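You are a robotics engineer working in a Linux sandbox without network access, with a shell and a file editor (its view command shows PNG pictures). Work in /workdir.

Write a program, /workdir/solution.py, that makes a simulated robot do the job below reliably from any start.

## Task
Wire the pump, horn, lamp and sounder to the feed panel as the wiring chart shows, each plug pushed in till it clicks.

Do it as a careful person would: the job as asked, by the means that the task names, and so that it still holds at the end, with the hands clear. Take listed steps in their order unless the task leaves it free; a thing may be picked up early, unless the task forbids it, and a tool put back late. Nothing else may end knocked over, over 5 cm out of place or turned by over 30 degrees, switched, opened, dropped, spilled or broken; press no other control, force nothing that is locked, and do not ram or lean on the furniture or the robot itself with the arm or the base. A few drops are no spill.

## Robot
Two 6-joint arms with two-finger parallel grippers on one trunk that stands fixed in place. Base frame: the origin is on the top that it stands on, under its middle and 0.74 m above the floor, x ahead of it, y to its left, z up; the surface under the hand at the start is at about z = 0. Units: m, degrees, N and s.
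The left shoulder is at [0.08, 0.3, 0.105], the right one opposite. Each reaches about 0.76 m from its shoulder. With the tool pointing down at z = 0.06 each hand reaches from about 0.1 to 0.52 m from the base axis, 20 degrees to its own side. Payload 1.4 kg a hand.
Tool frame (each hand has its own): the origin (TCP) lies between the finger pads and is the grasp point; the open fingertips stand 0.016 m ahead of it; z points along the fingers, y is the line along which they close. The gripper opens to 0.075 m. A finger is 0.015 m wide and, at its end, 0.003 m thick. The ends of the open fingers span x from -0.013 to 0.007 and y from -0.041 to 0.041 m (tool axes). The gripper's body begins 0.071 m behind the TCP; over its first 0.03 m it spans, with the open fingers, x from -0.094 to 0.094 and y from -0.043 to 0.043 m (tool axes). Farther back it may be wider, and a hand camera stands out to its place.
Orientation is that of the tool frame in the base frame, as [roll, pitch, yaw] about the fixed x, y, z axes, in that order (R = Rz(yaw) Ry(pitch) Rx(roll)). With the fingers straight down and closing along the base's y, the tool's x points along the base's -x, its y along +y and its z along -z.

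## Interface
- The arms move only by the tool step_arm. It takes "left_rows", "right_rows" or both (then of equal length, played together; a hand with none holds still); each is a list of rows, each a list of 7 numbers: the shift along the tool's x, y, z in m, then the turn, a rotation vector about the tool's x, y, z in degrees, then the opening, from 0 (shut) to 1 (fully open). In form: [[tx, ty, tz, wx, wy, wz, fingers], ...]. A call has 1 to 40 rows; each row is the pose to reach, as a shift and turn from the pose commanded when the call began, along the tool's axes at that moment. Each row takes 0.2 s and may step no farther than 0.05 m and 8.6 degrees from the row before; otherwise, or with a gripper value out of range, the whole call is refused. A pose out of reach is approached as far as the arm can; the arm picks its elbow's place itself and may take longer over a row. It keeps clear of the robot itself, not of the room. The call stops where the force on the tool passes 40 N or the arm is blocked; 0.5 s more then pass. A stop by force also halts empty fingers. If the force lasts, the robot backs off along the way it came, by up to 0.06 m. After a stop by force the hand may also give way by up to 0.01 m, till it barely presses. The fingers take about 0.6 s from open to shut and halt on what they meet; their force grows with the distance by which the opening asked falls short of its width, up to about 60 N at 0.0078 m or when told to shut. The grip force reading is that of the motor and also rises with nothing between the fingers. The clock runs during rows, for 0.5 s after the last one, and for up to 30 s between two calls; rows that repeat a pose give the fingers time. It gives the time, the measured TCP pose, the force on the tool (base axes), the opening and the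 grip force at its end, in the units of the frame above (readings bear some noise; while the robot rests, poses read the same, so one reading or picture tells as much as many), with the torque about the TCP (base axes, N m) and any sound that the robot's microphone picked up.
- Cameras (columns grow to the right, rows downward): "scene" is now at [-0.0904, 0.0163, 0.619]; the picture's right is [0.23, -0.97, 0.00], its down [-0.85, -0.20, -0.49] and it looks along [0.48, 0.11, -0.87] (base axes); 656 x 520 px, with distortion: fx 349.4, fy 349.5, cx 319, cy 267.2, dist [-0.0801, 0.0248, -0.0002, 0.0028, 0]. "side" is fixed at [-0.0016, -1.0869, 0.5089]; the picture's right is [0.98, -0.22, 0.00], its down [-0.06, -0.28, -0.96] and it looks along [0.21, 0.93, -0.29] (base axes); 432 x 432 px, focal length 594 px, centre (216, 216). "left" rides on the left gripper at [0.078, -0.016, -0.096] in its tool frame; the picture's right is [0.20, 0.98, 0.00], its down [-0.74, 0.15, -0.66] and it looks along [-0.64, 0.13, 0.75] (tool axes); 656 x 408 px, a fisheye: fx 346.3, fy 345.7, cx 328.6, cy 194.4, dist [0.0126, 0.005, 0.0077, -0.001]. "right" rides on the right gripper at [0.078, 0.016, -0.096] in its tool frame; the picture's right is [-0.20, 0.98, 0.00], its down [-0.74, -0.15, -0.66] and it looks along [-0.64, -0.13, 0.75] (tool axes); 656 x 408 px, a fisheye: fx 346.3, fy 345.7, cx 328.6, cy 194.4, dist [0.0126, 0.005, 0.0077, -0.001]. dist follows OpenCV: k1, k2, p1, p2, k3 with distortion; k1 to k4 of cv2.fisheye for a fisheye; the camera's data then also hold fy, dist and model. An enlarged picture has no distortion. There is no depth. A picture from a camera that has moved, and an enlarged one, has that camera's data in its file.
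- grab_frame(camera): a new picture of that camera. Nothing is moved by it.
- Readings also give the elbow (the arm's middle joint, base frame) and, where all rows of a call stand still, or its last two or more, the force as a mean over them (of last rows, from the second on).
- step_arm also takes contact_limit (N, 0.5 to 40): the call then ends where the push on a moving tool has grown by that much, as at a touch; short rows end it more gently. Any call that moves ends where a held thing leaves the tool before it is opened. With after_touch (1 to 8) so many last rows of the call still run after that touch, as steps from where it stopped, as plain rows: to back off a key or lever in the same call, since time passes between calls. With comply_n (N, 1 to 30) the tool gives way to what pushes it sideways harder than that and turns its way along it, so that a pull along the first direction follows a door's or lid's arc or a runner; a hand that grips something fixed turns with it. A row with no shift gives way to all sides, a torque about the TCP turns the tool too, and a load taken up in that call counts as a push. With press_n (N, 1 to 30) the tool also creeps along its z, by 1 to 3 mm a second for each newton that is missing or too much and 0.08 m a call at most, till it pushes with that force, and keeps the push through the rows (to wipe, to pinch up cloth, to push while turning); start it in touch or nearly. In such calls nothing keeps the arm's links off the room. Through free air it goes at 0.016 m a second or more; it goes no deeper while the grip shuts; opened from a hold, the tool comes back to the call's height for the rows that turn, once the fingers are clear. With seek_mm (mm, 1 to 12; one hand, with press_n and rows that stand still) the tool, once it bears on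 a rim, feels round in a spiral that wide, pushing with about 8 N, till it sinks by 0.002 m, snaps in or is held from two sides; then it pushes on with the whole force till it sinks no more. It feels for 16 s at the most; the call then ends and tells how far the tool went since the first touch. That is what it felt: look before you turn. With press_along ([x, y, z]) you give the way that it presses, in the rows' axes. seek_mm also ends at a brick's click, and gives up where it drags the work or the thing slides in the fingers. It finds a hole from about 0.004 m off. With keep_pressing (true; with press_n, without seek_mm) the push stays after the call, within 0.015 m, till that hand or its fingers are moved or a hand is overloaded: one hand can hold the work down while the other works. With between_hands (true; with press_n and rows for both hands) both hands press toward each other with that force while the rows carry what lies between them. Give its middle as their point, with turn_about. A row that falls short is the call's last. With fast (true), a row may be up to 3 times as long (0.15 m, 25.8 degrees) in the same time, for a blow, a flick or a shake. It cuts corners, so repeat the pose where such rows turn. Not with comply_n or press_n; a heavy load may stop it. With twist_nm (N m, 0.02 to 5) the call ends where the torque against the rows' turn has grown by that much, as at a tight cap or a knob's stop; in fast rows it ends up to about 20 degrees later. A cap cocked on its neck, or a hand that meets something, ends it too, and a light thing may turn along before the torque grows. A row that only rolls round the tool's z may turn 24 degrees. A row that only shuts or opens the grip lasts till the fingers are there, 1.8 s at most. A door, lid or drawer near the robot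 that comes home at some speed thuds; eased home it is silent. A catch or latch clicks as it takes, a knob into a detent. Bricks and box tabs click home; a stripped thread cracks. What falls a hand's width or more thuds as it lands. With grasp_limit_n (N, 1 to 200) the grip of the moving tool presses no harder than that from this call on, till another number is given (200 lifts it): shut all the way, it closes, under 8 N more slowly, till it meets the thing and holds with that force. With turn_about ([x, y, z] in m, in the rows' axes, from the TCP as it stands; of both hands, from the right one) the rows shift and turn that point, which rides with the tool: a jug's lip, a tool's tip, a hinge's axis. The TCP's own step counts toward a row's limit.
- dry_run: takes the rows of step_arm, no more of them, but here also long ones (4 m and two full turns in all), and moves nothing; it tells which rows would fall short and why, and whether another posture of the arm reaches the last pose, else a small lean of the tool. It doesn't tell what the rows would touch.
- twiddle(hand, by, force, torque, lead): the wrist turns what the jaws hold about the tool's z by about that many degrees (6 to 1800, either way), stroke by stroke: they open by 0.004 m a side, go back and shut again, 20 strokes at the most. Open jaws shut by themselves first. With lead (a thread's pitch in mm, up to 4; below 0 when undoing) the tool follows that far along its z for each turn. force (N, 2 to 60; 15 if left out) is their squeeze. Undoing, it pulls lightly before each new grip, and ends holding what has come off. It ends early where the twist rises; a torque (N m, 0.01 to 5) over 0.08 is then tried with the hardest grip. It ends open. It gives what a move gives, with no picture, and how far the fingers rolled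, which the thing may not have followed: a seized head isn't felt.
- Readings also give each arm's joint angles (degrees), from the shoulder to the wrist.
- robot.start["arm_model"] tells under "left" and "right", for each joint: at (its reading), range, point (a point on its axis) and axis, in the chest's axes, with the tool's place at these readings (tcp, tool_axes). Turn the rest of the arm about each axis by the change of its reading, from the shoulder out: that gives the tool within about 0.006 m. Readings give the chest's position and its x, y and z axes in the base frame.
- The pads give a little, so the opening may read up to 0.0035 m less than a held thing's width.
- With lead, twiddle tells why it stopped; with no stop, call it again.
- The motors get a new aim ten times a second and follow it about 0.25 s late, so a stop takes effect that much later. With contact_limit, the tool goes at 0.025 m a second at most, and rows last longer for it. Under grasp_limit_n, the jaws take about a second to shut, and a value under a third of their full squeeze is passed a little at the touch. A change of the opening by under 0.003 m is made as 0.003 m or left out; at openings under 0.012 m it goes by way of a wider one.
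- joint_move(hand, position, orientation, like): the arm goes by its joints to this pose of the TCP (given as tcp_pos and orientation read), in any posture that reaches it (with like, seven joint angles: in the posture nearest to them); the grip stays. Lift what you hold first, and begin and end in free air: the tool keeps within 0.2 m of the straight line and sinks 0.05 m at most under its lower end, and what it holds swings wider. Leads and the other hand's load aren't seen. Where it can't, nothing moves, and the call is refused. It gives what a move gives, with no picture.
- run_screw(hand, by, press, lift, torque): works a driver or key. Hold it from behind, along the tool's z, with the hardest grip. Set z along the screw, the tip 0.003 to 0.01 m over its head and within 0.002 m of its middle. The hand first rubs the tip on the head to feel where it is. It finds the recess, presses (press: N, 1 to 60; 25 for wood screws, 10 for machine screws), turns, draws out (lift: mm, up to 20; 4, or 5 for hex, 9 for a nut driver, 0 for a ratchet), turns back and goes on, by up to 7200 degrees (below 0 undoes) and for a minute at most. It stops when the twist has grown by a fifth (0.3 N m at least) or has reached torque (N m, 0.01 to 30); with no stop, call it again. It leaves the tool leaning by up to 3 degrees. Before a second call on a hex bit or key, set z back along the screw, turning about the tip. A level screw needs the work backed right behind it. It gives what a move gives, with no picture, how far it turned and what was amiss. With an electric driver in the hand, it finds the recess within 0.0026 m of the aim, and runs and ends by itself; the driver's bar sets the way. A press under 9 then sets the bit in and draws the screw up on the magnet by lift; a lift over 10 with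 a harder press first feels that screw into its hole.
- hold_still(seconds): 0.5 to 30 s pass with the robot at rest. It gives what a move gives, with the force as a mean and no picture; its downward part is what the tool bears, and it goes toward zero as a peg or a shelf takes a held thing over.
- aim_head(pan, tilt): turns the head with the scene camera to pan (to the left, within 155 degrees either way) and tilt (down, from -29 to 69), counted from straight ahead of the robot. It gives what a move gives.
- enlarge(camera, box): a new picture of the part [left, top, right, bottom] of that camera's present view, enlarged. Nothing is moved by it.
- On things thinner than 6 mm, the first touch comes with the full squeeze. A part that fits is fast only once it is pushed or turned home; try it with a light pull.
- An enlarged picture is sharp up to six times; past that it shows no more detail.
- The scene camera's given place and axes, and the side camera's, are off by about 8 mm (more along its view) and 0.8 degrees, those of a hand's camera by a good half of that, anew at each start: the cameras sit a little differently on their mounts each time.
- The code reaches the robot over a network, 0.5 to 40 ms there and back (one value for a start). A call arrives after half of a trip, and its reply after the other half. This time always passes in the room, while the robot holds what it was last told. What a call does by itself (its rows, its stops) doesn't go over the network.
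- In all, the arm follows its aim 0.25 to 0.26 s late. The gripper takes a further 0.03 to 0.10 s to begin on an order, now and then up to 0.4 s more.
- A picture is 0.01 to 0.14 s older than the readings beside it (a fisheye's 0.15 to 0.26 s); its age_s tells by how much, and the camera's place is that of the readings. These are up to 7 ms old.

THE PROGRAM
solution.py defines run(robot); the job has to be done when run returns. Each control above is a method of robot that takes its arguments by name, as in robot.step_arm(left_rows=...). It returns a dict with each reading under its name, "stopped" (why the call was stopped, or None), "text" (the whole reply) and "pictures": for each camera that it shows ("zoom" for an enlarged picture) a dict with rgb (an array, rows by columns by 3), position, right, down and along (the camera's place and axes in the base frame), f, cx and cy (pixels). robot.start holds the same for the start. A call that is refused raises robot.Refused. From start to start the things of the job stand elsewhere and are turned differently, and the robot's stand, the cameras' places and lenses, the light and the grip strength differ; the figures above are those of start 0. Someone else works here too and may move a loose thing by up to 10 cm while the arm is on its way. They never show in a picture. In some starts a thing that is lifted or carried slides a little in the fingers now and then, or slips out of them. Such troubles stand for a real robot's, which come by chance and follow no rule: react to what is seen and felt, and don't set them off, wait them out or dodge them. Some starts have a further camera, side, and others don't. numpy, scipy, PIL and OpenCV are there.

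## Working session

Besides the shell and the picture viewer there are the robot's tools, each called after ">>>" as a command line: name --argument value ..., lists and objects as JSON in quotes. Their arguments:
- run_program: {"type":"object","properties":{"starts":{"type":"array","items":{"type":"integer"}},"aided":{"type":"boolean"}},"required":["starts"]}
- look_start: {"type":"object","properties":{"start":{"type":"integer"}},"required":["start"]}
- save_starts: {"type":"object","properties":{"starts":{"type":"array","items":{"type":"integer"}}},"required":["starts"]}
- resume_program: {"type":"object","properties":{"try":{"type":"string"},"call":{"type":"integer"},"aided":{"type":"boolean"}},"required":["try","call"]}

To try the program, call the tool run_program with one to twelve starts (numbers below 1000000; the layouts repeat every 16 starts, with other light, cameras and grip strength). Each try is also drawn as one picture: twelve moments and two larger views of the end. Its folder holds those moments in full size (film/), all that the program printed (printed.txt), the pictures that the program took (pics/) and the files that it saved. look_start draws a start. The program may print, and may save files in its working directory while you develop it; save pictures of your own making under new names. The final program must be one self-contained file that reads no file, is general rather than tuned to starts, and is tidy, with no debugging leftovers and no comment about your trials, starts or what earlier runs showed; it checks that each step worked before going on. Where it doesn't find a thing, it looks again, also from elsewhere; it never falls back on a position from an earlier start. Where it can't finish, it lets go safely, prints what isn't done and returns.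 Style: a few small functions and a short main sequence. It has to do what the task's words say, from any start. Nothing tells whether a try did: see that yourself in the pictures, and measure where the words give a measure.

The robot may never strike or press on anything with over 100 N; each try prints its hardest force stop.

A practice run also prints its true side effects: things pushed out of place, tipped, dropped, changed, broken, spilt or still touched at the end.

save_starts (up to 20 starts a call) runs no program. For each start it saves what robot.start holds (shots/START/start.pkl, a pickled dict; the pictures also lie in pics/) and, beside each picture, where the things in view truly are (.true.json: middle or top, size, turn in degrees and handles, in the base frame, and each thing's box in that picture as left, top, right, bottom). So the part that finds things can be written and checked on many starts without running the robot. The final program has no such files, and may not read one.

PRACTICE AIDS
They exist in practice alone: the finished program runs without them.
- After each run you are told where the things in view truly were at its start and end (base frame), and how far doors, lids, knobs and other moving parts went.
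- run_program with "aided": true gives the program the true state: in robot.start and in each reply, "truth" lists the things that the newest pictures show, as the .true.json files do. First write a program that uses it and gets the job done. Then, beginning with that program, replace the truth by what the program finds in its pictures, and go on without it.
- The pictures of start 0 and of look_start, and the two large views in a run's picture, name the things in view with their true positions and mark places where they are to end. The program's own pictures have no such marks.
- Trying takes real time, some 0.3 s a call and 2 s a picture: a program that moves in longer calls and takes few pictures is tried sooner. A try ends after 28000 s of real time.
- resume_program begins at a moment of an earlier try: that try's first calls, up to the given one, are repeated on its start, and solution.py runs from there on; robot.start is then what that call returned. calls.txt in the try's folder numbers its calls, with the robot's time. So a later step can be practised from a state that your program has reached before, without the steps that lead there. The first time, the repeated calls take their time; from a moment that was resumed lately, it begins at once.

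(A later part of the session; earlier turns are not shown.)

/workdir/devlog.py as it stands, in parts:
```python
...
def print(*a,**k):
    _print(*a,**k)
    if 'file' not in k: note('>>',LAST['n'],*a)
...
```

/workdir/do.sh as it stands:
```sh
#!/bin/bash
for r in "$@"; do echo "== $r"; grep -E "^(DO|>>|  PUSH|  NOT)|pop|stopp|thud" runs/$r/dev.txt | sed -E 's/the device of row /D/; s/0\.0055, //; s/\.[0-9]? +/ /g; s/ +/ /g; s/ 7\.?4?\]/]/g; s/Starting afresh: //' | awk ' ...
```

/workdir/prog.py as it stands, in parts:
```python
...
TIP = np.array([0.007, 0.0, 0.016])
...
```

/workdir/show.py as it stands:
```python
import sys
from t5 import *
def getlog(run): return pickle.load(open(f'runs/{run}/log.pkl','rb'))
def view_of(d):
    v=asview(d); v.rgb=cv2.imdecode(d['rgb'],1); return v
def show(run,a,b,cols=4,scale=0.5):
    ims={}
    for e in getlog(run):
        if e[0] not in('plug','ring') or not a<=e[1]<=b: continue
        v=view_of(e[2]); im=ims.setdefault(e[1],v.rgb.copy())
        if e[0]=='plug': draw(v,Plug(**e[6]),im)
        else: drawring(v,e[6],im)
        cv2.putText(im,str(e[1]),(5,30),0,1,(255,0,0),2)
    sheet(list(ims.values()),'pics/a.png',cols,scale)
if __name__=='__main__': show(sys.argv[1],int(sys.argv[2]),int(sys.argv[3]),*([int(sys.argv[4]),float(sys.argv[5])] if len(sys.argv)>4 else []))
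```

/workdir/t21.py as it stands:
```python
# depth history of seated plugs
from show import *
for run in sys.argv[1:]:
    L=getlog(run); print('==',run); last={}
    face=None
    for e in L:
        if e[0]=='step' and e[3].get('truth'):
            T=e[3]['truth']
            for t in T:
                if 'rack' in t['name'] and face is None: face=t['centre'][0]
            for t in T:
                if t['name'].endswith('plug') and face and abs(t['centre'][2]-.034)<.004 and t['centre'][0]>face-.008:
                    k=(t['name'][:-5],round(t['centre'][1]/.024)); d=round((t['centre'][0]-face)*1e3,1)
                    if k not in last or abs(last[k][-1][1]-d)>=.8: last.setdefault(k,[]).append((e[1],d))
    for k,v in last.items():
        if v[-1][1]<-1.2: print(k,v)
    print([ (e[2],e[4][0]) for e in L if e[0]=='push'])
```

>>> run_program --starts '[35,39,42,45,49,50,54,56,57,60,68,78]' --aided true

```text
start 35: the program ran to its end; ended at 934 s after 758 calls; force stops 0; side effects: none; picture: runs/029_start35/film.png
truly, at the start (base frame, m): orange lead middle [0.29, -0.145, 0.004]; orange plug middle [0.25, 0.089, 0.007], turned 24.0 degrees; orange plug middle [0.261, -0.385, 0.007], turned 168.0 degrees; grey lead middle [0.188, -0.131, 0.003]; grey plug middle [0.219, 0.112, 0.008], turned -7.0 degrees; grey plug middle [0.157, -0.374, 0.008], turned 173.0 degrees; brown lead middle [0.36, 0.059, 0.003]; brown plug middle [0.358, 0.303, 0.008], turned 0.0 degrees; brown plug middle [0.362, -0.186, 0.008], turned -180.0 degrees; purple lead middle [0.244, -0.063, 0.004]; purple plug middle [0.229, 0.182, 0.007], turned 3.0 degrees; purple plug middle [0.264, -0.307, 0.007], turned -176.0 degrees; yellow fuse middle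 [0.41, -0.465, 0.022], turned -90.0 degrees; red fuse middle [0.41, -0.505, 0.022], turned -90.0 degrees; blue fuse middle [0.41, -0.545, 0.022], turned -90.0 degrees; fuse rack middle [0.41, -0.545, 0.011], turned 0.0 degrees
truly, at the end (base frame, m): orange lead middle [0.292, 0.073, 0.016]; orange plug middle [0.41, 0.16, 0.034], turned -90.0 degrees; orange plug middle [0.41, 0.042, 0.034], turned -89.0 degrees; grey lead middle [0.29, -0.12, 0.015]; grey plug middle [0.41, -0.006, 0.034], turned 93.0 degrees; grey plug middle [0.41, -0.22, 0.034], turned 83.0 degrees; brown lead middle [0.315, 0.117, 0.014]; brown plug middle [0.41, 0.28, 0.034], turned -91.0 degrees; brown plug middle [0.41, -0.054, 0.034], turned 68.0 degrees; purple lead middle [0.294, -0.218, 0.016]; purple plug middle [0.41, -0.102, 0.034], turned -90.0 degrees; purple plug middle [0.41, -0.34, 0.034], turned -89.0 degrees; deck wash pump middle [0.172, 0.73, 0.065], turned -90.0 degrees; new blue valve middle [0.055, 0.56, 0.013], turned -90.0 degrees; new red valve middle [0.125, 0.56, 0.013], turned -90.0 degrees; black pump head middle [0.125, 0.9, 0.02], turned 0.0 degrees
All plugs are seated.

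start 39: the program ran to its end; ended at 1453 s after 966 calls; force stops 0; side effects: none; picture: runs/029_start39/film.png
truly, at the start (base frame, m): orange lead middle [0.335, 0.022, 0.003]; orange plug middle [0.342, 0.267, 0.008], turned -1.0 degrees; orange plug middle [0.33, -0.223, 0.008], turned -2.0 degrees; grey lead middle [0.128, 0.025, 0.003]; grey plug middle [0.129, 0.27, 0.008], turned 0.0 degrees; grey plug middle [0.127, -0.22, 0.008], turned 180.0 degrees; brown lead middle [0.275, -0.013, 0.003]; brown plug middle [0.291, 0.231, 0.008], turned -4.0 degrees; brown plug middle [0.258, -0.257, 0.008], turned 176.0 degrees; purple lead middle [0.283, 0.124, 0.004]; purple plug middle [0.278, 0.368, 0.007], turned -1.0 degrees; purple plug middle [0.339, -0.11, 0.007], turned -155.0 degrees; yellow fuse middle [0.36, -0.415, 0.022], turned -90.0 degrees; red fuse middle [0.36, -0.455, 0.022], turned -90.0 degrees; blue fuse middle [0.36, -0.495, 0.022], turned -90.0 degrees; fuse rack middle [0.36, -0.495, 0.011], turned 0.0 degrees
truly, at the end (base frame, m): orange lead middle [0.24, 0.119, 0.014]; orange plug middle [0.36, 0.21, 0.034], turned 90.0 degrees; orange plug middle [0.36, 0.091, 0.034], turned 89.0 degrees; grey lead middle [0.243, -0.071, 0.017]; grey plug middle [0.36, 0.044, 0.034], turned 94.0 degrees; grey plug middle [0.36, -0.17, 0.033], turned 86.0 degrees; brown lead middle [0.264, 0.162, 0.015]; brown plug middle [0.36, 0.33, 0.034], turned -91.0 degrees; brown plug middle [0.36, -0.004, 0.033], turned -86.0 degrees; purple lead middle [0.243, -0.171, 0.015]; purple plug middle [0.36, -0.052, 0.034], turned -89.0 degrees; purple plug middle [0.36, -0.29, 0.034], turned -90.0 degrees; white rocker switch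 middle [0.19, -0.565, 0.017], turned -98.0 degrees; green scrap tray middle [0.195, 0.59, 0.013], turned -90.0 degrees; blue rocker switch middle [0.19, -0.507, 0.017], turned -94.0 degrees; green rocker switch middle [0.268, -0.565, 0.017], turned -86.0 degrees
Starting afresh: the fingers do not hold the brown lead as they should.
Starting afresh: the fingers do not hold the brown lead as they should.
Starting afresh: the grey plug cannot be made out.
Starting afresh: the grey plug cannot be made out.
Starting afresh: the grey plug cannot be made out.
Starting afresh: the grey plug cannot be made out.
All plugs are seated.

start 42: the program ran to its end; ended at 1078 s after 723 calls; force stops 0; side effects: none; picture: runs/029_start42/film.png
truly, at the start (base frame, m): orange lead middle [0.294, 0.034, 0.007]; orange plug middle [0.335, 0.276, 0.007], turned -9.0 degrees; orange plug middle [0.263, -0.21, 0.007], turned 173.0 degrees; grey lead middle [0.141, 0.239, 0.003]; grey plug middle [0.204, 0.475, 0.008], turned -15.0 degrees; grey plug middle [0.079, 0.002, 0.008], turned 165.0 degrees; brown lead middle [0.322, 0.133, 0.004]; brown plug middle [0.292, 0.375, 0.007], turned 6.0 degrees; brown plug middle [0.322, -0.11, 0.007], turned 168.0 degrees; purple lead middle [0.261, 0.239, 0.003]; purple plug middle [0.258, 0.483, 0.008], turned 1.0 degrees; purple plug middle [0.265, -0.006, 0.008], turned -179.0 degrees; yellow fuse middle [0.36, -0.315, 0.022], turned -90.0 degrees; red fuse middle [0.36, -0.355, 0.022], turned -90.0 degrees; blue fuse middle [0.36, -0.395, 0.022], turned -90.0 degrees; fuse rack middle [0.36, -0.395, 0.011], turned 0.0 degrees
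truly, at the end (base frame, m): orange lead middle [0.233, 0.241, 0.021]; orange plug middle [0.36, 0.31, 0.034], turned -90.0 degrees; orange plug middle [0.36, 0.192, 0.034], turned -90.0 degrees; grey lead middle [0.239, 0.036, 0.015]; grey plug middle [0.36, 0.144, 0.034], turned -93.0 degrees; grey plug middle [0.36, -0.07, 0.034], turned -88.0 degrees; brown lead middle [0.265, 0.265, 0.014]; brown plug middle [0.36, 0.43, 0.034], turned -90.0 degrees; brown plug middle [0.36, 0.096, 0.034], turned -90.0 degrees; purple lead middle [0.243, -0.07, 0.012]; purple plug middle [0.36, 0.048, 0.034], turned 92.0 degrees; purple plug middle [0.36, -0.19, 0.034], turned 83.0 degrees; new red valve middle [0.075, 0.71, 0.013], turned -90.0 degrees; green scrap tray middle [0.195, 0.69, 0.013], turned -90.0 degrees; white rocker switch middle [0.19, -0.465, 0.017], turned -98.0 degrees; blue rocker switch middle [0.19, -0.407, 0.017], turned -94.0 degrees
Starting afresh: the brown plug cannot be made out.
Starting afresh: the left arm fell short of its aim.
Starting afresh: the left arm fell short of its aim.
All plugs are seated.

start 45: the program ran to its end; ended at 1128 s after 858 calls; force stops 0; side effects: none; picture: runs/029_start45/film.png
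truly, at the start (base frame, m): orange lead middle [0.388, -0.134, 0.003]; orange plug middle [0.376, 0.111, 0.008], turned 3.0 degrees; orange plug middle [0.4, -0.378, 0.008], turned -177.0 degrees; grey lead middle [0.165, 0.017, 0.003]; grey plug middle [0.196, 0.26, 0.008], turned -7.0 degrees; grey plug middle [0.135, -0.226, 0.008], turned 173.0 degrees; brown lead middle [0.352, -0.043, 0.003]; brown plug middle [0.333, 0.201, 0.008], turned 4.0 degrees; brown plug middle [0.372, -0.287, 0.008], turned 5.0 degrees; purple lead middle [0.336, 0.089, 0.004]; purple plug middle [0.298, 0.33, 0.007], turned 8.0 degrees; purple plug middle [0.411, -0.142, 0.007], turned -156.0 degrees; yellow fuse middle [0.41, -0.465, 0.022], turned -90.0 degrees; red fuse middle [0.41, -0.505, 0.022], turned -90.0 degrees; blue fuse middle [0.41, -0.545, 0.022], turned -90.0 degrees; fuse rack middle [0.41, -0.545, 0.011], turned 0.0 degrees
truly, at the end (base frame, m): orange lead middle [0.3, 0.058, 0.012]; orange plug middle [0.41, 0.16, 0.034], turned 90.0 degrees; orange plug middle [0.41, 0.042, 0.034], turned 90.0 degrees; grey lead middle [0.289, -0.113, 0.016]; grey plug middle [0.41, -0.006, 0.034], turned 90.0 degrees; grey plug middle [0.41, -0.22, 0.034], turned 89.0 degrees; brown lead middle [0.316, 0.119, 0.016]; brown plug middle [0.41, 0.28, 0.034], turned -91.0 degrees; brown plug middle [0.41, -0.054, 0.034], turned -89.0 degrees; purple lead middle [0.293, -0.219, 0.015]; purple plug middle [0.41, -0.102, 0.034], turned -90.0 degrees; purple plug middle [0.41, -0.34, 0.034], turned -88.0 degrees; deck wash pump middle [0.172, 0.73, 0.065], turned -90.0 degrees; new blue valve middle [0.055, 0.56, 0.013], turned -90.0 degrees; white rocker switch middle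 [0.24, -0.615, 0.017], turned -98.0 degrees; blue rocker switch middle [0.24, -0.557, 0.017], turned -94.0 degrees
All plugs are seated.

start 49: the program ran to its end; ended at 1007 s after 782 calls; force stops 0; side effects: none; picture: runs/029_start49/film.png
truly, at the start (base frame, m): orange lead middle [0.293, 0.152, 0.004]; orange plug middle [0.343, 0.392, 0.007], turned -9.0 degrees; orange plug middle [0.251, -0.089, 0.007], turned 169.0 degrees; grey lead middle [0.151, 0.036, 0.003]; grey plug middle [0.138, 0.281, 0.008], turned 3.0 degrees; grey plug middle [0.166, -0.208, 0.008], turned -177.0 degrees; brown lead middle [0.34, 0.069, 0.003]; brown plug middle [0.347, 0.314, 0.008], turned -2.0 degrees; brown plug middle [0.333, -0.176, 0.008], turned -3.0 degrees; purple lead middle [0.317, 0.162, 0.009]; purple plug middle [0.294, 0.405, 0.007], turned 179.0 degrees; purple plug middle [0.32, -0.08, 0.007], turned -9.0 degrees; yellow fuse middle [0.36, -0.365, 0.022], turned -90.0 degrees; red fuse middle [0.36, -0.405, 0.022], turned -90.0 degrees; blue fuse middle [0.36, -0.445, 0.022], turned -90.0 degrees; fuse rack middle [0.36, -0.445, 0.011], turned 0.0 degrees
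truly, at the end (base frame, m): orange lead middle [0.24, 0.175, 0.015]; orange plug middle [0.36, 0.259, 0.034], turned -89.0 degrees; orange plug middle [0.359, 0.142, 0.033], turned -82.0 degrees; grey lead middle [0.239, -0.02, 0.015]; grey plug middle [0.36, 0.094, 0.034], turned 92.0 degrees; grey plug middle [0.36, -0.12, 0.034], turned -81.0 degrees; brown lead middle [0.264, 0.215, 0.013]; brown plug middle [0.36, 0.38, 0.034], turned 90.0 degrees; brown plug middle [0.36, 0.046, 0.034], turned 89.0 degrees; purple lead middle [0.243, -0.114, 0.015]; purple plug middle [0.36, -0.002, 0.034], turned 90.0 degrees; purple plug middle [0.36, -0.24, 0.034], turned 90.0 degrees; new red valve middle [0.075, 0.66, 0.013], turned -90.0 degrees; green scrap tray middle [0.195, 0.64, 0.013], turned -90.0 degrees; white rocker switch middle [0.19, -0.515, 0.017], turned -98.0 degrees; blue rocker switch middle [0.19, -0.457, 0.017], turned -94.0 degrees
All plugs are seated.

start 50: the program ran to its end; ended at 1609 s after 1262 calls; force stops 1, the hardest at 40 N; side effects: none; picture: runs/029_start50/film.png
truly, at the start (base frame, m): orange lead middle [0.319, -0.112, 0.005]; orange plug middle [0.408, 0.113, 0.007], turned -29.0 degrees; orange plug middle [0.26, -0.35, 0.007], turned 162.0 degrees; grey lead middle [0.182, -0.028, 0.003]; grey plug middle [0.176, 0.217, 0.008], turned 1.0 degrees; grey plug middle [0.188, -0.273, 0.008], turned -178.0 degrees; brown lead middle [0.357, -0.033, 0.003]; brown plug middle [0.364, 0.211, 0.008], turned -8.0 degrees; brown plug middle [0.351, -0.277, 0.008], turned 176.0 degrees; purple lead middle [0.3, 0.111, 0.003]; purple plug middle [0.358, 0.349, 0.008], turned -14.0 degrees; purple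 plug middle [0.243, -0.127, 0.008], turned 166.0 degrees; yellow fuse middle [0.41, -0.415, 0.022], turned -90.0 degrees; red fuse middle [0.41, -0.455, 0.022], turned -90.0 degrees; blue fuse middle [0.41, -0.495, 0.022], turned -90.0 degrees; fuse rack middle [0.41, -0.495, 0.011], turned 0.0 degrees
truly, at the end (base frame, m): orange lead middle [0.299, 0.183, 0.014]; orange plug middle [0.41, 0.21, 0.034], turned -92.0 degrees; orange plug middle [0.41, 0.092, 0.035], turned -94.0 degrees; grey lead middle [0.289, -0.063, 0.016]; grey plug middle [0.409, 0.044, 0.034], turned 89.0 degrees; grey plug middle [0.41, -0.17, 0.034], turned -87.0 degrees; brown lead middle [0.332, 0.149, 0.023]; brown plug middle [0.408, 0.33, 0.034], turned 93.0 degrees; brown plug middle [0.41, -0.004, 0.034], turned 87.0 degrees; purple lead middle [0.295, -0.162, 0.013]; purple plug middle [0.41, -0.051, 0.034], turned 89.0 degrees; purple plug middle [0.41, -0.29, 0.034], turned 88.0 degrees; new blue valve middle [0.055, 0.61, 0.013], turned -90.0 degrees; green scrap tray middle [0.245, 0.59, 0.013], turned -90.0 degrees; white rocker switch middle [0.24, -0.565, 0.017], turned -98.0 degrees; blue rocker switch middle [0.24, -0.507, 0.017], turned -94.0 degrees
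Starting afresh: the left arm was stopped: stopped in row 1 (left hand): the force on the tool passed its limit at 40 N (the readings are from after the stop); the commanded pose is now the measured one.
Starting afresh: a pose is out of the left arm's reach.
Starting afresh: a pose is out of the left arm's reach.
Starting afresh: the fingers do not hold the orange lead as they should.
Starting afresh: the fingers do not hold the brown lead as they should.
Starting afresh: the fingers do not hold the orange lead as they should.
All plugs are seated.

start 54: the program ran to its end; ended at 1238 s after 900 calls; force stops 0; side effects: none; picture: runs/029_start54/film.png
truly, at the start (base frame, m): orange lead middle [0.303, -0.098, 0.004]; orange plug middle [0.323, 0.146, 0.007], turned 177.0 degrees; orange plug middle [0.273, -0.341, 0.007], turned -5.0 degrees; grey lead middle [0.215, 0.1, 0.003]; grey plug middle [0.253, 0.342, 0.008], turned -9.0 degrees; grey plug middle [0.178, -0.142, 0.008], turned 171.0 degrees; brown lead middle [0.33, -0.017, 0.003]; brown plug middle [0.313, 0.227, 0.008], turned -177.0 degrees; brown plug middle [0.349, -0.261, 0.008], turned 2.0 degrees; purple lead middle [0.152, 0.019, 0.003]; purple plug middle [0.165, 0.263, 0.008], turned -3.0 degrees; purple plug middle [0.14, -0.226, 0.008], turned 177.0 degrees; yellow fuse middle [0.36, -0.415, 0.022], turned -90.0 degrees; red fuse middle [0.36, -0.455, 0.022], turned -90.0 degrees; blue fuse middle [0.36, -0.495, 0.022], turned -90.0 degrees; fuse rack middle [0.36, -0.495, 0.011], turned 0.0 degrees
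truly, at the end (base frame, m): orange lead middle [0.24, 0.172, 0.015]; orange plug middle [0.36, 0.21, 0.034], turned 90.0 degrees; orange plug middle [0.359, 0.092, 0.035], turned 96.0 degrees; grey lead middle [0.24, -0.06, 0.014]; grey plug middle [0.36, 0.044, 0.034], turned 91.0 degrees; grey plug middle [0.36, -0.17, 0.034], turned -76.0 degrees; brown lead middle [0.266, 0.164, 0.013]; brown plug middle [0.36, 0.33, 0.034], turned -93.0 degrees; brown plug middle [0.36, -0.004, 0.034], turned -90.0 degrees; purple lead middle [0.243, -0.17, 0.016]; purple plug middle [0.36, -0.052, 0.034], turned -90.0 degrees; purple plug middle [0.36, -0.29, 0.034], turned -90.0 degrees; new blue valve middle [0.005, 0.61, 0.013], turned -90.0 degrees; new red valve middle [0.075, 0.61, 0.013], turned -90.0 degrees; white rocker switch middle [0.19, -0.565, 0.017], turned -98.0 degrees; green scrap tray middle [0.195, 0.59, 0.013], turned -90.0 degrees
Starting afresh: a pose is out of the left arm's reach.
Starting afresh: the fingers did not get round the orange plug.
All plugs are seated.

start 56: the program ran to its end; ended at 1527 s after 953 calls; force stops 0; side effects: none; picture: runs/029_start56/film.png
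truly, at the start (base frame, m): orange lead middle [0.249, -0.018, 0.005]; orange plug middle [0.299, 0.22, 0.007], turned -7.0 degrees; orange plug middle [0.195, -0.256, 0.007], turned 170.0 degrees; grey lead middle [0.12, -0.098, 0.003]; grey plug middle [0.113, 0.147, 0.008], turned 2.0 degrees; grey plug middle [0.128, -0.343, 0.008], turned -178.0 degrees; brown lead middle [0.261, 0.055, 0.007]; brown plug middle [0.251, 0.298, 0.007], turned -173.0 degrees; brown plug middle [0.261, -0.188, 0.007], turned 1.0 degrees; purple lead middle [0.226, 0.148, 0.005]; purple plug middle [0.172, 0.387, 0.007], turned -167.0 degrees; purple plug middle [0.293, -0.087, 0.008], turned 32.0 degrees; yellow fuse middle [0.31, -0.415, 0.022], turned -90.0 degrees; red fuse middle [0.31, -0.455, 0.022], turned -90.0 degrees; blue fuse middle [0.31, -0.495, 0.022], turned -90.0 degrees; fuse rack middle [0.31, -0.495, 0.011], turned 0.0 degrees
truly, at the end (base frame, m): orange lead middle [0.229, 0.081, 0.02]; orange plug middle [0.309, 0.21, 0.034], turned -90.0 degrees; orange plug middle [0.31, 0.092, 0.034], turned -86.0 degrees; grey lead middle [0.191, -0.053, 0.016]; grey plug middle [0.31, 0.044, 0.034], turned -98.0 degrees; grey plug middle [0.31, -0.17, 0.034], turned 86.0 degrees; brown lead middle [0.216, 0.165, 0.011]; brown plug middle [0.31, 0.33, 0.034], turned -90.0 degrees; brown plug middle [0.309, -0.004, 0.033], turned 82.0 degrees; purple lead middle [0.203, -0.144, 0.013]; purple plug middle [0.308, -0.05, 0.034], turned 86.0 degrees; purple plug middle [0.31, -0.29, 0.034], turned 82.0 degrees; deck wash pump middle [0.072, 0.78, 0.065], turned -90.0 degrees; new red valve middle [0.025, 0.61, 0.013], turned -90.0 degrees; new blue valve middle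 [-0.045, 0.61, 0.013], turned -90.0 degrees; green scrap tray middle [0.145, 0.59, 0.013], turned -90.0 degrees
Starting afresh: the brown plug cannot be brought to its socket as it is held.
Starting afresh: the orange plug cannot be made out.
All plugs are seated.

start 57: the program ran to its end; ended at 1532 s after 1186 calls; force stops 0; side effects: none; picture: runs/029_start57/film.png
truly, at the start (base frame, m): orange lead middle [0.231, -0.131, 0.003]; orange plug middle [0.221, 0.113, 0.008], turned 2.0 degrees; orange plug middle [0.241, -0.376, 0.008], turned -178.0 degrees; grey lead middle [0.148, -0.087, 0.003]; grey plug middle [0.166, 0.157, 0.008], turned -4.0 degrees; grey plug middle [0.131, -0.331, 0.008], turned 176.0 degrees; brown lead middle [0.34, 0.026, 0.003]; brown plug middle [0.344, 0.271, 0.008], turned -1.0 degrees; brown plug middle [0.337, -0.219, 0.008], turned 179.0 degrees; purple lead middle [0.275, -0.029, 0.003]; purple plug middle [0.259, 0.215, 0.008], turned 4.0 degrees; purple plug middle [0.293, -0.273, 0.008], turned -176.0 degrees; yellow fuse middle [0.36, -0.465, 0.022], turned -90.0 degrees; red fuse middle [0.36, -0.505, 0.022], turned -90.0 degrees; blue fuse middle [0.36, -0.545, 0.022], turned -90.0 degrees; fuse rack middle [0.36, -0.545, 0.011], turned 0.0 degrees
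truly, at the end (base frame, m): orange lead middle [0.235, 0.107, 0.019]; orange plug middle [0.36, 0.16, 0.034], turned 94.0 degrees; orange plug middle [0.36, 0.042, 0.034], turned 91.0 degrees; grey lead middle [0.241, -0.103, 0.016]; grey plug middle [0.36, -0.006, 0.034], turned 91.0 degrees; grey plug middle [0.36, -0.22, 0.034], turned -90.0 degrees; brown lead middle [0.265, 0.117, 0.014]; brown plug middle [0.36, 0.28, 0.034], turned -91.0 degrees; brown plug middle [0.36, -0.054, 0.034], turned 89.0 degrees; purple lead middle [0.244, -0.218, 0.014]; purple plug middle [0.36, -0.102, 0.034], turned -91.0 degrees; purple plug middle [0.36, -0.34, 0.034], turned -88.0 degrees; new blue valve middle [0.005, 0.56, 0.013], turned -90.0 degrees; new red valve middle [0.075, 0.56, 0.013], turned -90.0 degrees; black pump head middle [0.075, 0.9, 0.02], turned 0.0 degrees; white rocker switch middle [0.19, -0.615, 0.017], turned -98.0 degrees
Starting afresh: the fingers do not hold the grey lead as they should.
Starting afresh: a pose is out of the left arm's reach.
Starting afresh: the grey plug cannot be made out.
All plugs are seated.

start 60: the program ran to its end; ended at 1110 s after 872 calls; force stops 0; side effects: none; picture: runs/029_start60/film.png
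truly, at the start (base frame, m): orange lead middle [0.332, -0.133, 0.003]; orange plug middle [0.366, 0.109, 0.008], turned -9.0 degrees; orange plug middle [0.297, -0.376, 0.008], turned 174.0 degrees; grey lead middle [0.171, -0.031, 0.003]; grey plug middle [0.173, 0.214, 0.008], turned 0.0 degrees; grey plug middle [0.169, -0.276, 0.008], turned 180.0 degrees; brown lead middle [0.358, 0.057, 0.004]; brown plug middle [0.369, 0.3, 0.007], turned -4.0 degrees; brown plug middle [0.406, -0.177, 0.007], turned -154.0 degrees; purple lead middle [0.232, -0.081, 0.003]; purple plug middle [0.252, 0.163, 0.008], turned -5.0 degrees; purple plug middle [0.212, -0.325, 0.008], turned 175.0 degrees; yellow fuse middle [0.41, -0.465, 0.022], turned -90.0 degrees; red fuse middle [0.41, -0.505, 0.022], turned -90.0 degrees; blue fuse middle [0.41, -0.545, 0.022], turned -90.0 degrees; fuse rack middle [0.41, -0.545, 0.011], turned 0.0 degrees
truly, at the end (base frame, m): orange lead middle [0.285, 0.091, 0.014]; orange plug middle [0.41, 0.16, 0.034], turned 90.0 degrees; orange plug middle [0.41, 0.042, 0.034], turned 89.0 degrees; grey lead middle [0.29, -0.111, 0.016]; grey plug middle [0.41, -0.006, 0.034], turned -93.0 degrees; grey plug middle [0.41, -0.22, 0.034], turned -89.0 degrees; brown lead middle [0.314, 0.116, 0.016]; brown plug middle [0.41, 0.28, 0.034], turned -91.0 degrees; brown plug middle [0.41, -0.054, 0.034], turned -88.0 degrees; purple lead middle [0.292, -0.22, 0.014]; purple plug middle [0.41, -0.102, 0.034], turned -90.0 degrees; purple plug middle [0.41, -0.34, 0.034], turned -88.0 degrees; deck wash pump middle [0.172, 0.73, 0.065], turned -90.0 degrees; new blue valve middle [0.055, 0.56, 0.013], turned -90.0 degrees; black pump head middle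 [0.125, 0.9, 0.02], turned 0.0 degrees; white rocker switch middle [0.24, -0.615, 0.017], turned -98.0 degrees
Starting afresh: a pose is out of the left arm's reach.
All plugs are seated.

start 68: the program ran to its end; ended at 1583 s after 1052 calls; force stops 0; side effects: none; picture: runs/029_start68/film.png
truly, at the start (base frame, m): orange lead middle [0.226, -0.04, 0.007]; orange plug middle [0.226, 0.202, 0.007], turned 166.0 degrees; orange plug middle [0.256, -0.282, 0.007], turned 6.0 degrees; grey lead middle [0.135, 0.068, 0.003]; grey plug middle [0.151, 0.313, 0.008], turned -4.0 degrees; grey plug middle [0.12, -0.176, 0.008], turned 176.0 degrees; brown lead middle [0.308, 0.053, 0.004]; brown plug middle [0.249, 0.289, 0.007], turned 22.0 degrees; brown plug middle [0.331, -0.189, 0.007], turned -178.0 degrees; purple lead middle [0.261, 0.102, 0.003]; purple plug middle [0.323, 0.338, 0.008], turned 173.0 degrees; purple plug middle [0.192, -0.133, 0.008], turned -14.0 degrees; yellow fuse middle [0.36, -0.415, 0.022], turned -90.0 degrees; red fuse middle [0.36, -0.455, 0.022], turned -90.0 degrees; blue fuse middle [0.36, -0.495, 0.022], turned -90.0 degrees; fuse rack middle [0.36, -0.495, 0.011], turned 0.0 degrees
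truly, at the end (base frame, m): orange lead middle [0.237, 0.169, 0.016]; orange plug middle [0.36, 0.21, 0.034], turned 90.0 degrees; orange plug middle [0.36, 0.092, 0.034], turned 91.0 degrees; grey lead middle [0.242, -0.061, 0.014]; grey plug middle [0.359, 0.043, 0.033], turned 120.0 degrees; grey plug middle [0.36, -0.17, 0.034], turned -81.0 degrees; brown lead middle [0.273, 0.169, 0.013]; brown plug middle [0.359, 0.33, 0.033], turned -96.0 degrees; brown plug middle [0.36, -0.004, 0.034], turned -89.0 degrees; purple lead middle [0.243, -0.167, 0.015]; purple plug middle [0.36, -0.052, 0.034], turned -90.0 degrees; purple plug middle [0.36, -0.29, 0.034], turned -86.0 degrees; deck wash pump middle [0.122, 0.78, 0.065], turned -90.0 degrees; new blue valve middle [0.005, 0.61, 0.013], turned -90.0 degrees; new red valve middle [0.075, 0.61, 0.013], turned -90.0 degrees; white rocker switch middle [0.19, -0.565, 0.017], turned -98.0 degrees
Starting afresh: the left arm fell short of its aim.
Starting afresh: the fingers do not hold the purple lead as they should.
Starting afresh: the fingers do not hold the purple lead as they should.
Starting afresh: the purple lead is not where it was seen.
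All plugs are seated.

start 78: the program ran to its end; ended at 1111 s after 868 calls; force stops 1, the hardest at 40 N; side effects: none; picture: runs/029_start78/film.png
truly, at the start (base frame, m): orange lead middle [0.3, 0.022, 0.015]; orange plug middle [0.295, 0.265, 0.007], turned -180.0 degrees; orange plug middle [0.33, -0.213, 0.062], turned -37.0 degrees; grey lead middle [0.131, -0.091, 0.003]; grey plug middle [0.097, 0.151, 0.008], turned 8.0 degrees; grey plug middle [0.166, -0.333, 0.008], turned -172.0 degrees; brown lead middle [0.27, -0.095, 0.003]; brown plug middle [0.237, 0.148, 0.008], turned 7.0 degrees; brown plug middle [0.304, -0.337, 0.008], turned 5.0 degrees; purple lead middle [0.165, 0.114, 0.003]; purple plug middle [0.172, 0.358, 0.008], turned -2.0 degrees; purple plug middle [0.158, -0.131, 0.008], turned 178.0 degrees; yellow fuse middle [0.31, -0.415, 0.022], turned -90.0 degrees; red fuse middle [0.31, -0.455, 0.022], turned -90.0 degrees; blue fuse middle [0.31, -0.495, 0.022], turned -90.0 degrees; fuse rack middle [0.31, -0.495, 0.011], turned 0.0 degrees
truly, at the end (base frame, m): orange lead middle [0.185, 0.146, 0.014]; orange plug middle [0.31, 0.21, 0.033], turned -95.0 degrees; orange plug middle [0.31, 0.092, 0.034], turned -88.0 degrees; grey lead middle [0.189, -0.065, 0.016]; grey plug middle [0.31, 0.044, 0.034], turned -91.0 degrees; grey plug middle [0.31, -0.17, 0.034], turned -90.0 degrees; brown lead middle [0.213, 0.165, 0.017]; brown plug middle [0.31, 0.33, 0.034], turned 89.0 degrees; brown plug middle [0.31, -0.004, 0.034], turned 87.0 degrees; purple lead middle [0.193, -0.169, 0.015]; purple plug middle [0.31, -0.052, 0.034], turned -90.0 degrees; purple plug middle [0.31, -0.29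, 0.034], turned -90.0 degrees; deck wash pump middle [0.072, 0.78, 0.065], turned -90.0 degrees; new red valve middle [0.025, 0.61, 0.013], turned -90.0 degrees; new blue valve middle [-0.045, 0.61, 0.013], turned -90.0 degrees; green scrap tray middle [0.145, 0.59, 0.013], turned -90.0 degrees
Starting afresh: the left arm was stopped: stopped in row 1 (left hand): the force on the tool passed its limit at 40 N (the readings are from after the stop); the commanded pose is now the measured one.
All plugs are seated.
```

```bash
cd /workdir; cp -r src src_v5; for s in 35 39 42 45 49 50 54 56 57 60 68 78; do echo -n "$s: "; grep GAP runs/029_start$s/dev.txt | awk '{for(i=1;i<=NF;i++) if($i ~ /^\[/){printf "%s(%s) ", $(i-1), substr($i,5,2); break}; if(NR%8==0) printf "| "}'; echo; done; ./do.sh 029_start39 029_start50 029_start56 029_start68 | cut -c1-120; python3 t21.py 029_start50 029_start56 | tail -30
```

```text
35: 0.1(1,) -0.2(1,) 0.1(1,) 0.8(1,) 0.3(1,) -0.4(1,) 0.0(1,) 0.3(1,) | 
39: 0.3(6,) -0.3(6,) 0.4(6,) 0.7(6,) 0.6(6,) -0.2(6,) -0.2(6,) -0.2(6,) | 
42: -0.1(6,) 0.0(6,) 0.5(6,) -0.0(6,) -0.1(6,) -0.1(6,) 0.2(6,) 0.2(6,) | 
45: -0.8(1,) -0.7(1,) -0.9(1,) -1.0(1,) -0.7(1,) -0.4(1,) -1.0(1,) -1.0(1,) | 
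49: 1.3(59) 0.3(6,) 0.2(6,) 0.3(6,) 0.1(6,) 0.2(6,) -0.1(6,) -0.0(6,) | 
50: -2.1(1,) -1.1(1,) -1.2(09) -1.1(1,) -1.1(1,) -0.1(08) -0.8(1,) -0.9(1,) | 
54: -1.3(59) -0.3(6,) -0.3(6,) -0.1(6,) -0.5(6,) 0.3(6,) -0.4(6,) -0.6(6,) | 
56: -0.5(1,) -0.6(09) -0.7(1,) -0.6(1,) 0.9(09) -1.4(1,) 0.3(08) -0.7(1,) | 
57: 0.0(6,) 0.2(6,) 0.5(6,) 0.0(6,) 0.1(6,) 0.2(6,) 0.3(6,) 0.5(6,) | 
60: -0.1(1,) -0.4(1,) 0.4(1,) -0.0(1,) 0.4(1,) -0.4(1,) -0.2(1,) 0.1(1,) | 
68: -0.9(6,) -0.8(6,) 3.5(56) -0.3(6,) -0.5(6,) 0.4(59) -0.8(6,) -0.5(6,) | -0.9(6,) -0.8(6,) 0.5(59) -0.4(6,) -0.6(6,) 0.4(59) -0.8(6,) -0.5(6,) | 
78: -0.5(1,) 0.1(1,) -0.4(1,) -0.8(1,) -0.4(1,) -0.9(1,) -0.7(1,) -0.8(1,) | 
== 029_start39

DO 64 plug_in orange left (-20, 35, 0) [349 270] 90 -> D1 11s dry-0 T161 P4
DO 122 plug_in purple right (20, 35, 0) [ 346 -113] -60 -> D4 6s dry-0 T353 P6
DO 179 plug_in orange right (10, 35, 0) [ 346 -203] -67 -> feed 1 3s dry-0 T522 P6
DO 236 pull_cable brown left (0, 180, 10, 0) [300 195 2.2] 84 -> [220 195 2.2] 84 7s dry-0 T641
DO 284 plug_in grey left (10, 35, -8) [ 136 -229] -90 -> D2 7s dry-1 T732 P6
DO 344 pull_cable brown left (0, 180, 30, 0) [223 193 2.2] 84 -> [183 123 2.2] 84 10s dry-1 T886
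DO 400 pull_cable brown left (0, 180, 30, 0) [191 37 2.2] 120 -> [271 37 2.2] 120 3s dry-1 T1136
>> 423 the fingers do not hold the brown lead as they should.
DO 433 pull_cable brown left (0, 180, 30, 0) [206 19 2.2] 114 -> [286 19 2.2] 114 16s dry-1 T1231
>> 457 the fingers do not hold the brown lead as they should.
DO 467 pull_cable brown left (0, 180, 30, 0) [186 126 2.2] 90 -> [266 126 2.2] 90 10s dry-1 T1377
DO 513 move_plug brown right (0.004, 0, 25, 0) [271 173] 90 -> [293 136] 30 9s dry-1 T1533
DO 557 plug_in brown left (-10, 35, 0) [288 144] 53 -> D3 6s dry-1 T1704 P5
DO 611 plug_in brown left (0, 35, 0) [237 -62] -75 -> feed 3 10s dry-1 T1929 P6
DO 693 plug_in purple right (0, 35, 0) [148 92] 105 -> feed 4 26s dry-21 T2150 P6
DO 755 move_plug grey right (0.011, 0, 10, -12) [313 42] 135 -> [269 -17] 135 12s dry-21 T2418
>> 759 the grey plug cannot be made out.
DO 772 move_plug grey right (0.018, 0, 10, -22) [312 41] 142 -> [271 -15] 123 10s dry-21 T2479
>> 776 the grey plug cannot be made out.
>> 799 NO STEP
DO 807 move_plug grey right (0.011, 0, 10, -12) [313 42] 135 -> [269 -17] 135 11s dry-21 T2672
>> 811 the grey plug cannot be made out.
DO 824 move_plug grey right (0.011, 0, 10, -12) [313 42] 135 -> [269 -17] 135 11s dry-21 T2730
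>> 828 the grey plug cannot be made out.
DO 853 pull_cable grey right (0, 0, 30, 0) [293 -34 2.2] 12 -> [ 253 -103 2.2] 12 10s dry-21 T2886
DO 902 plug_in grey right (0, 35, 0) [301 68] 90 -> feed 2 6s dry-21 T3018 P5
>> 966 All plugs are seated.
== 029_start50

DO 64 move_plug orange right (0.004, 0, 40, -12) [395 121] 60 -> [267 271] 60 11s dry-0 T162
DO 106 plug_in brown left (-20, 35, 0) [351 218] 82 -> D3 5s dry-0 T303 P5
DO 174 move_plug purple left (0.004, 0, 25, 0) [ 231 -118] -105 -> [ 294 -105] -5 8s dry-0 T502
DO 220 plug_in purple right (10, 35, 0) [ 285 -136] -53 -> D4 4s dry-0 T603 P5
DO 290 plug_in orange left (-10, 35, -8) [260 270] 75 -> D1 12s dry-0 T766
 # 305 [] stopped in row 1 (left hand): the force on the tool passed its limit at 40 N (the readings are from after the 
>> 305 the left arm was stopped: stopped in row 1 (left hand): the force on the tool passed its limit at 40 N (the readi
DO 333 plug_in orange left (-10, 35, 0) [265 279] 75 -> D1 10s dry-0 T903 P5
DO 395 move_plug grey left (0.004, 0, 40, 0) [ 179 -267] -90 -> [ 249 -293] -50 12s dry-0 T1181
>> 414 a pose is out of the left arm's reach.
DO 443 move_plug grey left (0.004, 0, 40, 0) [ 203 -260] -90 -> [ 249 -287] -50 15s dry-0 T1379
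>> 463 a pose is out of the left arm's reach.
DO 494 move_plug grey right (0.011, 0, 10, 0) [ 223 -254] -90 -> [ 265 -313] -70 9s dry-0 T1542
DO 536 plug_in grey right (0, 35, 0) [ 270 -307] -75 -> D2 5s dry-0 T1692 P5
DO 595 plug_in purple right (0, 35, 0) [293 121] 68 -> feed 4 15s dry-0 T1887 P5
DO 653 plug_in grey right (0, 35, 0) [171 205] 90 -> feed 2 14s dry-0 T2134 P5
DO 715 pull_cable orange right (0, 0, 30, 0) [266 97 2.2] 72 -> [266 237 2.2] 72 7s dry-0 T2333
>> 743 the fingers do not hold the orange lead as they should.
DO 754 pull_cable brown right (0, 0, 30, 0) [253 58 2.2] 96 -> [132 128 2.2] 96 6s dry-0 T2430
>> 776 the fingers do not hold the brown lead as they should.
DO 790 plug_in brown left (0, 35, 0) [263 -77] -83 -> feed 3 7s dry-0 T2508 P5
DO 853 pull_cable orange left (0, 180, 30, 0) [275 112 2.2] 108 -> [315 181 2.2] 108 5s dry-0 T2783
DO 906 pull_cable orange left (0, 180, 30, 0) [300 87 2.2] 126 -> [300 167 2.2] 126 1s dry-0 T2928
DO 958 pull_cable orange left (0, 180, 30, 0) [269 180 2.2] 102 -> [309 249 2.2] 102 1s dry-0 T3072
>> 985 the fingers do not hold the orange lead as they should.
DO 999 pull_cable orange left (0, 180, 30, 0) [309 81 2.2] 120 -> [309 161 2.2] 120 3s dry-0 T3162
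DO 1068 pull_cable orange left (0, 180, 30, 0) [300 96 2.2] 138 -> [300 176 2.2] 138 1s dry-0 T3417
DO 1120 pull_cable orange left (0, 180, 30, 0) [231 198 2.2] 114 -> [231 278 2.2] 114 2s dry-0 T3550
DO 1173 plug_in orange left (0, 35, 0) [313 54] -90 -> feed 1 1s dry-0 T3693
 # 1217 [] stopped in row 3 (left hand): the arm was blocked; the commanded pose is now the measured one P4! P5
>> 1262 All plugs are seated.
== 029_start56

DO 82 plug_in orange right (0, 35, -8) [300 206] 82 -> D1 15s dry-14 T160 P6
DO 145 plug_in purple right (20, 28, 8) [275 -99] -67 -> D4 11s dry-14 T352 P4
DO 209 move_plug brown left (0.011, 0, 10, 0) [252 285] 82 -> [251 310] 42 5s dry-17 T483
DO 251 plug_in brown left (0, 28, 0) [238 289] 53 -> D3 3s dry-17 T593
>> 285 the brown plug cannot be brought to its socket as it is held.
DO 313 plug_in brown left (0, 28, 8) [228 295] 23 -> D3 5s dry-28 T727 P4
DO 374 plug_in brown left (0, 35, 0) [ 237 -106] -75 -> feed 3 6s dry-36 T916 P5
DO 438 plug_in orange left (0, 35, 0) [ 217 -222] -75 -> feed 1 20s dry-36 T1179 P5
DO 510 plug_in purple right (0, 35, 0) [201 112] 75 -> feed 4 6s dry-36 T1531
 # 558 ['heard: pop'] None P6
 NOT SHOWN feed 1 orange
DO 586 move_plug orange right (0.004, 0, 25, -22) [307 72] 68 -> [245 72] 68 6s dry-36 T1894
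>> 590 the orange plug cannot be made out.
DO 619 pull_cable orange left (0, 180, 30, 0) [283 53 2.2] 102 -> [214 93 2.2] 102 15s dry-36 T2063
DO 670 plug_in orange right (0, 35, 0) [239 98] 53 -> feed 1 8s dry-36 T2238 P6
DO 744 plug_in grey right (0, 35, 0) [115 134] 90 -> feed 2 11s dry-36 T2557 P5
>> 815 NO STEP
DO 838 pull_cable grey left (0, 180, 30, 0) [ 151 -161 2.2] 72 -> [151 38 2.2] 72 10s dry-39 T2925
DO 890 plug_in grey left (-10, 35, -8) [ 121 -175] -67 -> D2 6s dry-39 T3057 P6
>> 953 All plugs are seated.
== 029_start68

DO 76 move_plug brown left (0.011, 0, 10, 0) [248 281] 112 -> [264 311] 72 16s dry-0 T159
DO 115 plug_in brown left (0, 35, 0) [278 345] 82 -> D3 5s dry-0 T286
 # 163 [] stopped in row 3 (left hand): the arm was blocked; the commanded pose is now the measured one P5
DO 190 move_plug purple left (0.004, 0, 25, 0) [ 186 -142] -105 -> [ 274 -128] -5 10s dry-0 T456
DO 236 plug_in purple right (20, 35, 8) [ 251 -158] -60 -> D4 6s dry-0 T549 P4
DO 297 move_plug orange left (0.011, 0, 10, 0) [205 198] 90 -> [269 195] 50 8s dry-0 T702
DO 350 plug_in orange left (0, 35, 0) [272 219] 60 -> D1 3s dry-0 T943 P5
DO 405 plug_in grey left (0, 35, 0) [ 114 -184] -90 -> D2 5s dry-0 T1133 P6
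DO 463 plug_in brown left (0, 35, 0) [283 -65] -90 -> feed 3 5s dry-0 T1419 P6
DO 545 plug_in grey right (0, 35, 0) [151 210] 98 -> feed 2 7s dry-0 T1736 P6
DO 622 pull_cable orange left (0, 180, 30, 0) [195 44 2.2] 96 -> [195 244 2.2] 96 6s dry-0 T2020
DO 667 pull_cable orange right (0, 0, 30, 0) [202 95 2.2] 126 -> [202 175 2.2] 126 3s dry-0 T2169
DO 737 plug_in orange left (0, 35, 0) [284 129] -15 -> feed 1 2s dry-0 T2425 P5
DO 810 pull_cable purple left (0, 180, 30, 0) [235 18 2.2] 72 -> [195 -51 2.2] 72 4s dry-0 T2669
>> 834 the left arm fell short of its aim.
DO 856 pull_cable purple right (0, 180, 10, 0) [ 209 -159 2.2] 114 -> [ 209 -299 2.2] 114 2s dry-0 T2814
>> 886 the fingers do not hold the purple lead as they should.
DO 895 pull_cable purple left (0, 180, 30, 0) [ 200 -138 2.2] 108 -> [ 200 -278 2.2] 108 2s dry-0 T2904
>> 918 the fingers do not hold the purple lead as they should.
DO 928 pull_cable purple left (0, 180, 30, 0) [214 60 2.2] 66 -> [144 20 2.2] 66 3s dry-0 T2978
>> 938 the purple lead is not where it was seen.
DO 948 plug_in purple right (0, 35, 0) [222 91] 68 -> feed 4 3s dry-0 T3026 P5
DO 1013 press_in grey left (0, 35, 0) [352 33 35 ] P5!
>> 1052 All plugs are seated.
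== 029_start50
('brown', 14) [(148, -8.0), (149, -6.0), (150, -5.0), (151, 0.0), (306, -1.0), (383, -2.0)]
[(153, 'b'), (266, 'p'), (378, 'o'), (581, 'g'), (641, 'p'), (701, 'g'), (837, 'b'), (1217, 'o'), (1246, 'o')]
== 029_start56
('purple', -2) [(554, -6.0), (555, -4.0), (556, 0.0), (559, -1.0), (561, -2.0), (650, -1.0), (662, -2.0)]
[(131, 'o'), (193, 'p'), (364, 'b'), (422, 'b'), (485, 'o'), (558, 'p'), (719, 'o'), (791, 'g'), (937, 'g')]
```

```bash
cd /workdir && cat > t31.py <<'EOF'
# all cable grips: height, force, gap
from show import *
import glob,re
for run in sorted(glob.glob('runs/02[789]*')):
    run=run[5:]; L=[e for e in getlog(run) if e[0]=='step']; txt=open(f'runs/{run}/dev.txt').read()
    for m in re.finditer(r'^DO (\d+) pull_cable (\w+) (\w+) \(0, (\d+), (\d+)',txt,re.M):
        n,arm=int(m[1]),m[3]; S=[e for e in L if n<e[1]<n+40 and arm+'_rows' in e[2]]
        k=[i for i,e in enumerate(S) if e[2][arm+'_rows'][0][6]==0]
        if not k: continue
        def tip(e): r=e[3]; A=Rotation.from_euler('xyz',r[arm+'_orientation'],degrees=True).as_matrix(); return r[arm+'_tcp_pos']+A@TIP
        k=k[0]; gap=S[k][3][arm+'_finger_gap']*1e3
        if abs(gap-2.9)>2.2 or '-v' in sys.argv: print(run[4:],S[k][1],m[2],arm,m[4],m[5],'gap %.1f'%gap,'z',[round(tip(e)[2]*1e3) for e in S[k-6:k+1]],'Fz',[round(e[3][arm+'_contact_force'][2]) for e in S[k-6:k+1]])
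        else: print('.',end='')
EOF
python3 t31.py
```

```text
start36 618 orange left 180 30 gap 0.0 z [12, 8, 8, 8, 8, 6, 6] Fz [2, -1, -1, -3, 1, 2, 0]
..........................................start41 1917 orange left 180 30 gap 0.0 z [10, 8, 6, 4, 1, 1, 1] Fz [3, 2, 3, 2, 4, 12, 12]
......................start39 422 brown left 180 30 gap 0.2 z [8, 5, 3, 0, -3, -4, -5] Fz [3, 2, 3, 3, 4, 9, 8]
start39 456 brown left 180 30 gap 0.0 z [8, 4, 2, -1, -4, -4, -5] Fz [3, 3, 3, 3, 4, 12, 6]
.........start50 742 orange right 0 30 gap 0.0 z [14, 13, 11, 8, 7, 6, 6] Fz [1, 3, 4, 4, 5, 8, 7]
start50 775 brown right 0 30 gap 0.0 z [28, 27, 24, 23, 20, 18, 17] Fz [0, 1, 2, 3, 2, 2, 2]
..start50 984 orange left 180 30 gap 0.0 z [16, 14, 12, 9, 8, 6, 6] Fz [2, 2, 3, 3, 6, 12, 10]
........start57 425 grey left 180 30 gap 0.0 z [13, 11, 8, 6, 4, 2, 3] Fz [2, 3, 2, 3, 3, 10, 10]
..............start68 885 purple right 180 10 gap 0.0 z [16, 14, 11, 8, 6, 5, 5] Fz [2, 2, 3, 2, 5, 12, 10]
start68 917 purple left 180 30 gap 0.0 z [6, 4, 1, 0, -2, -4, -3] Fz [3, 2, 3, 3, 4, 10, 6]
..
```

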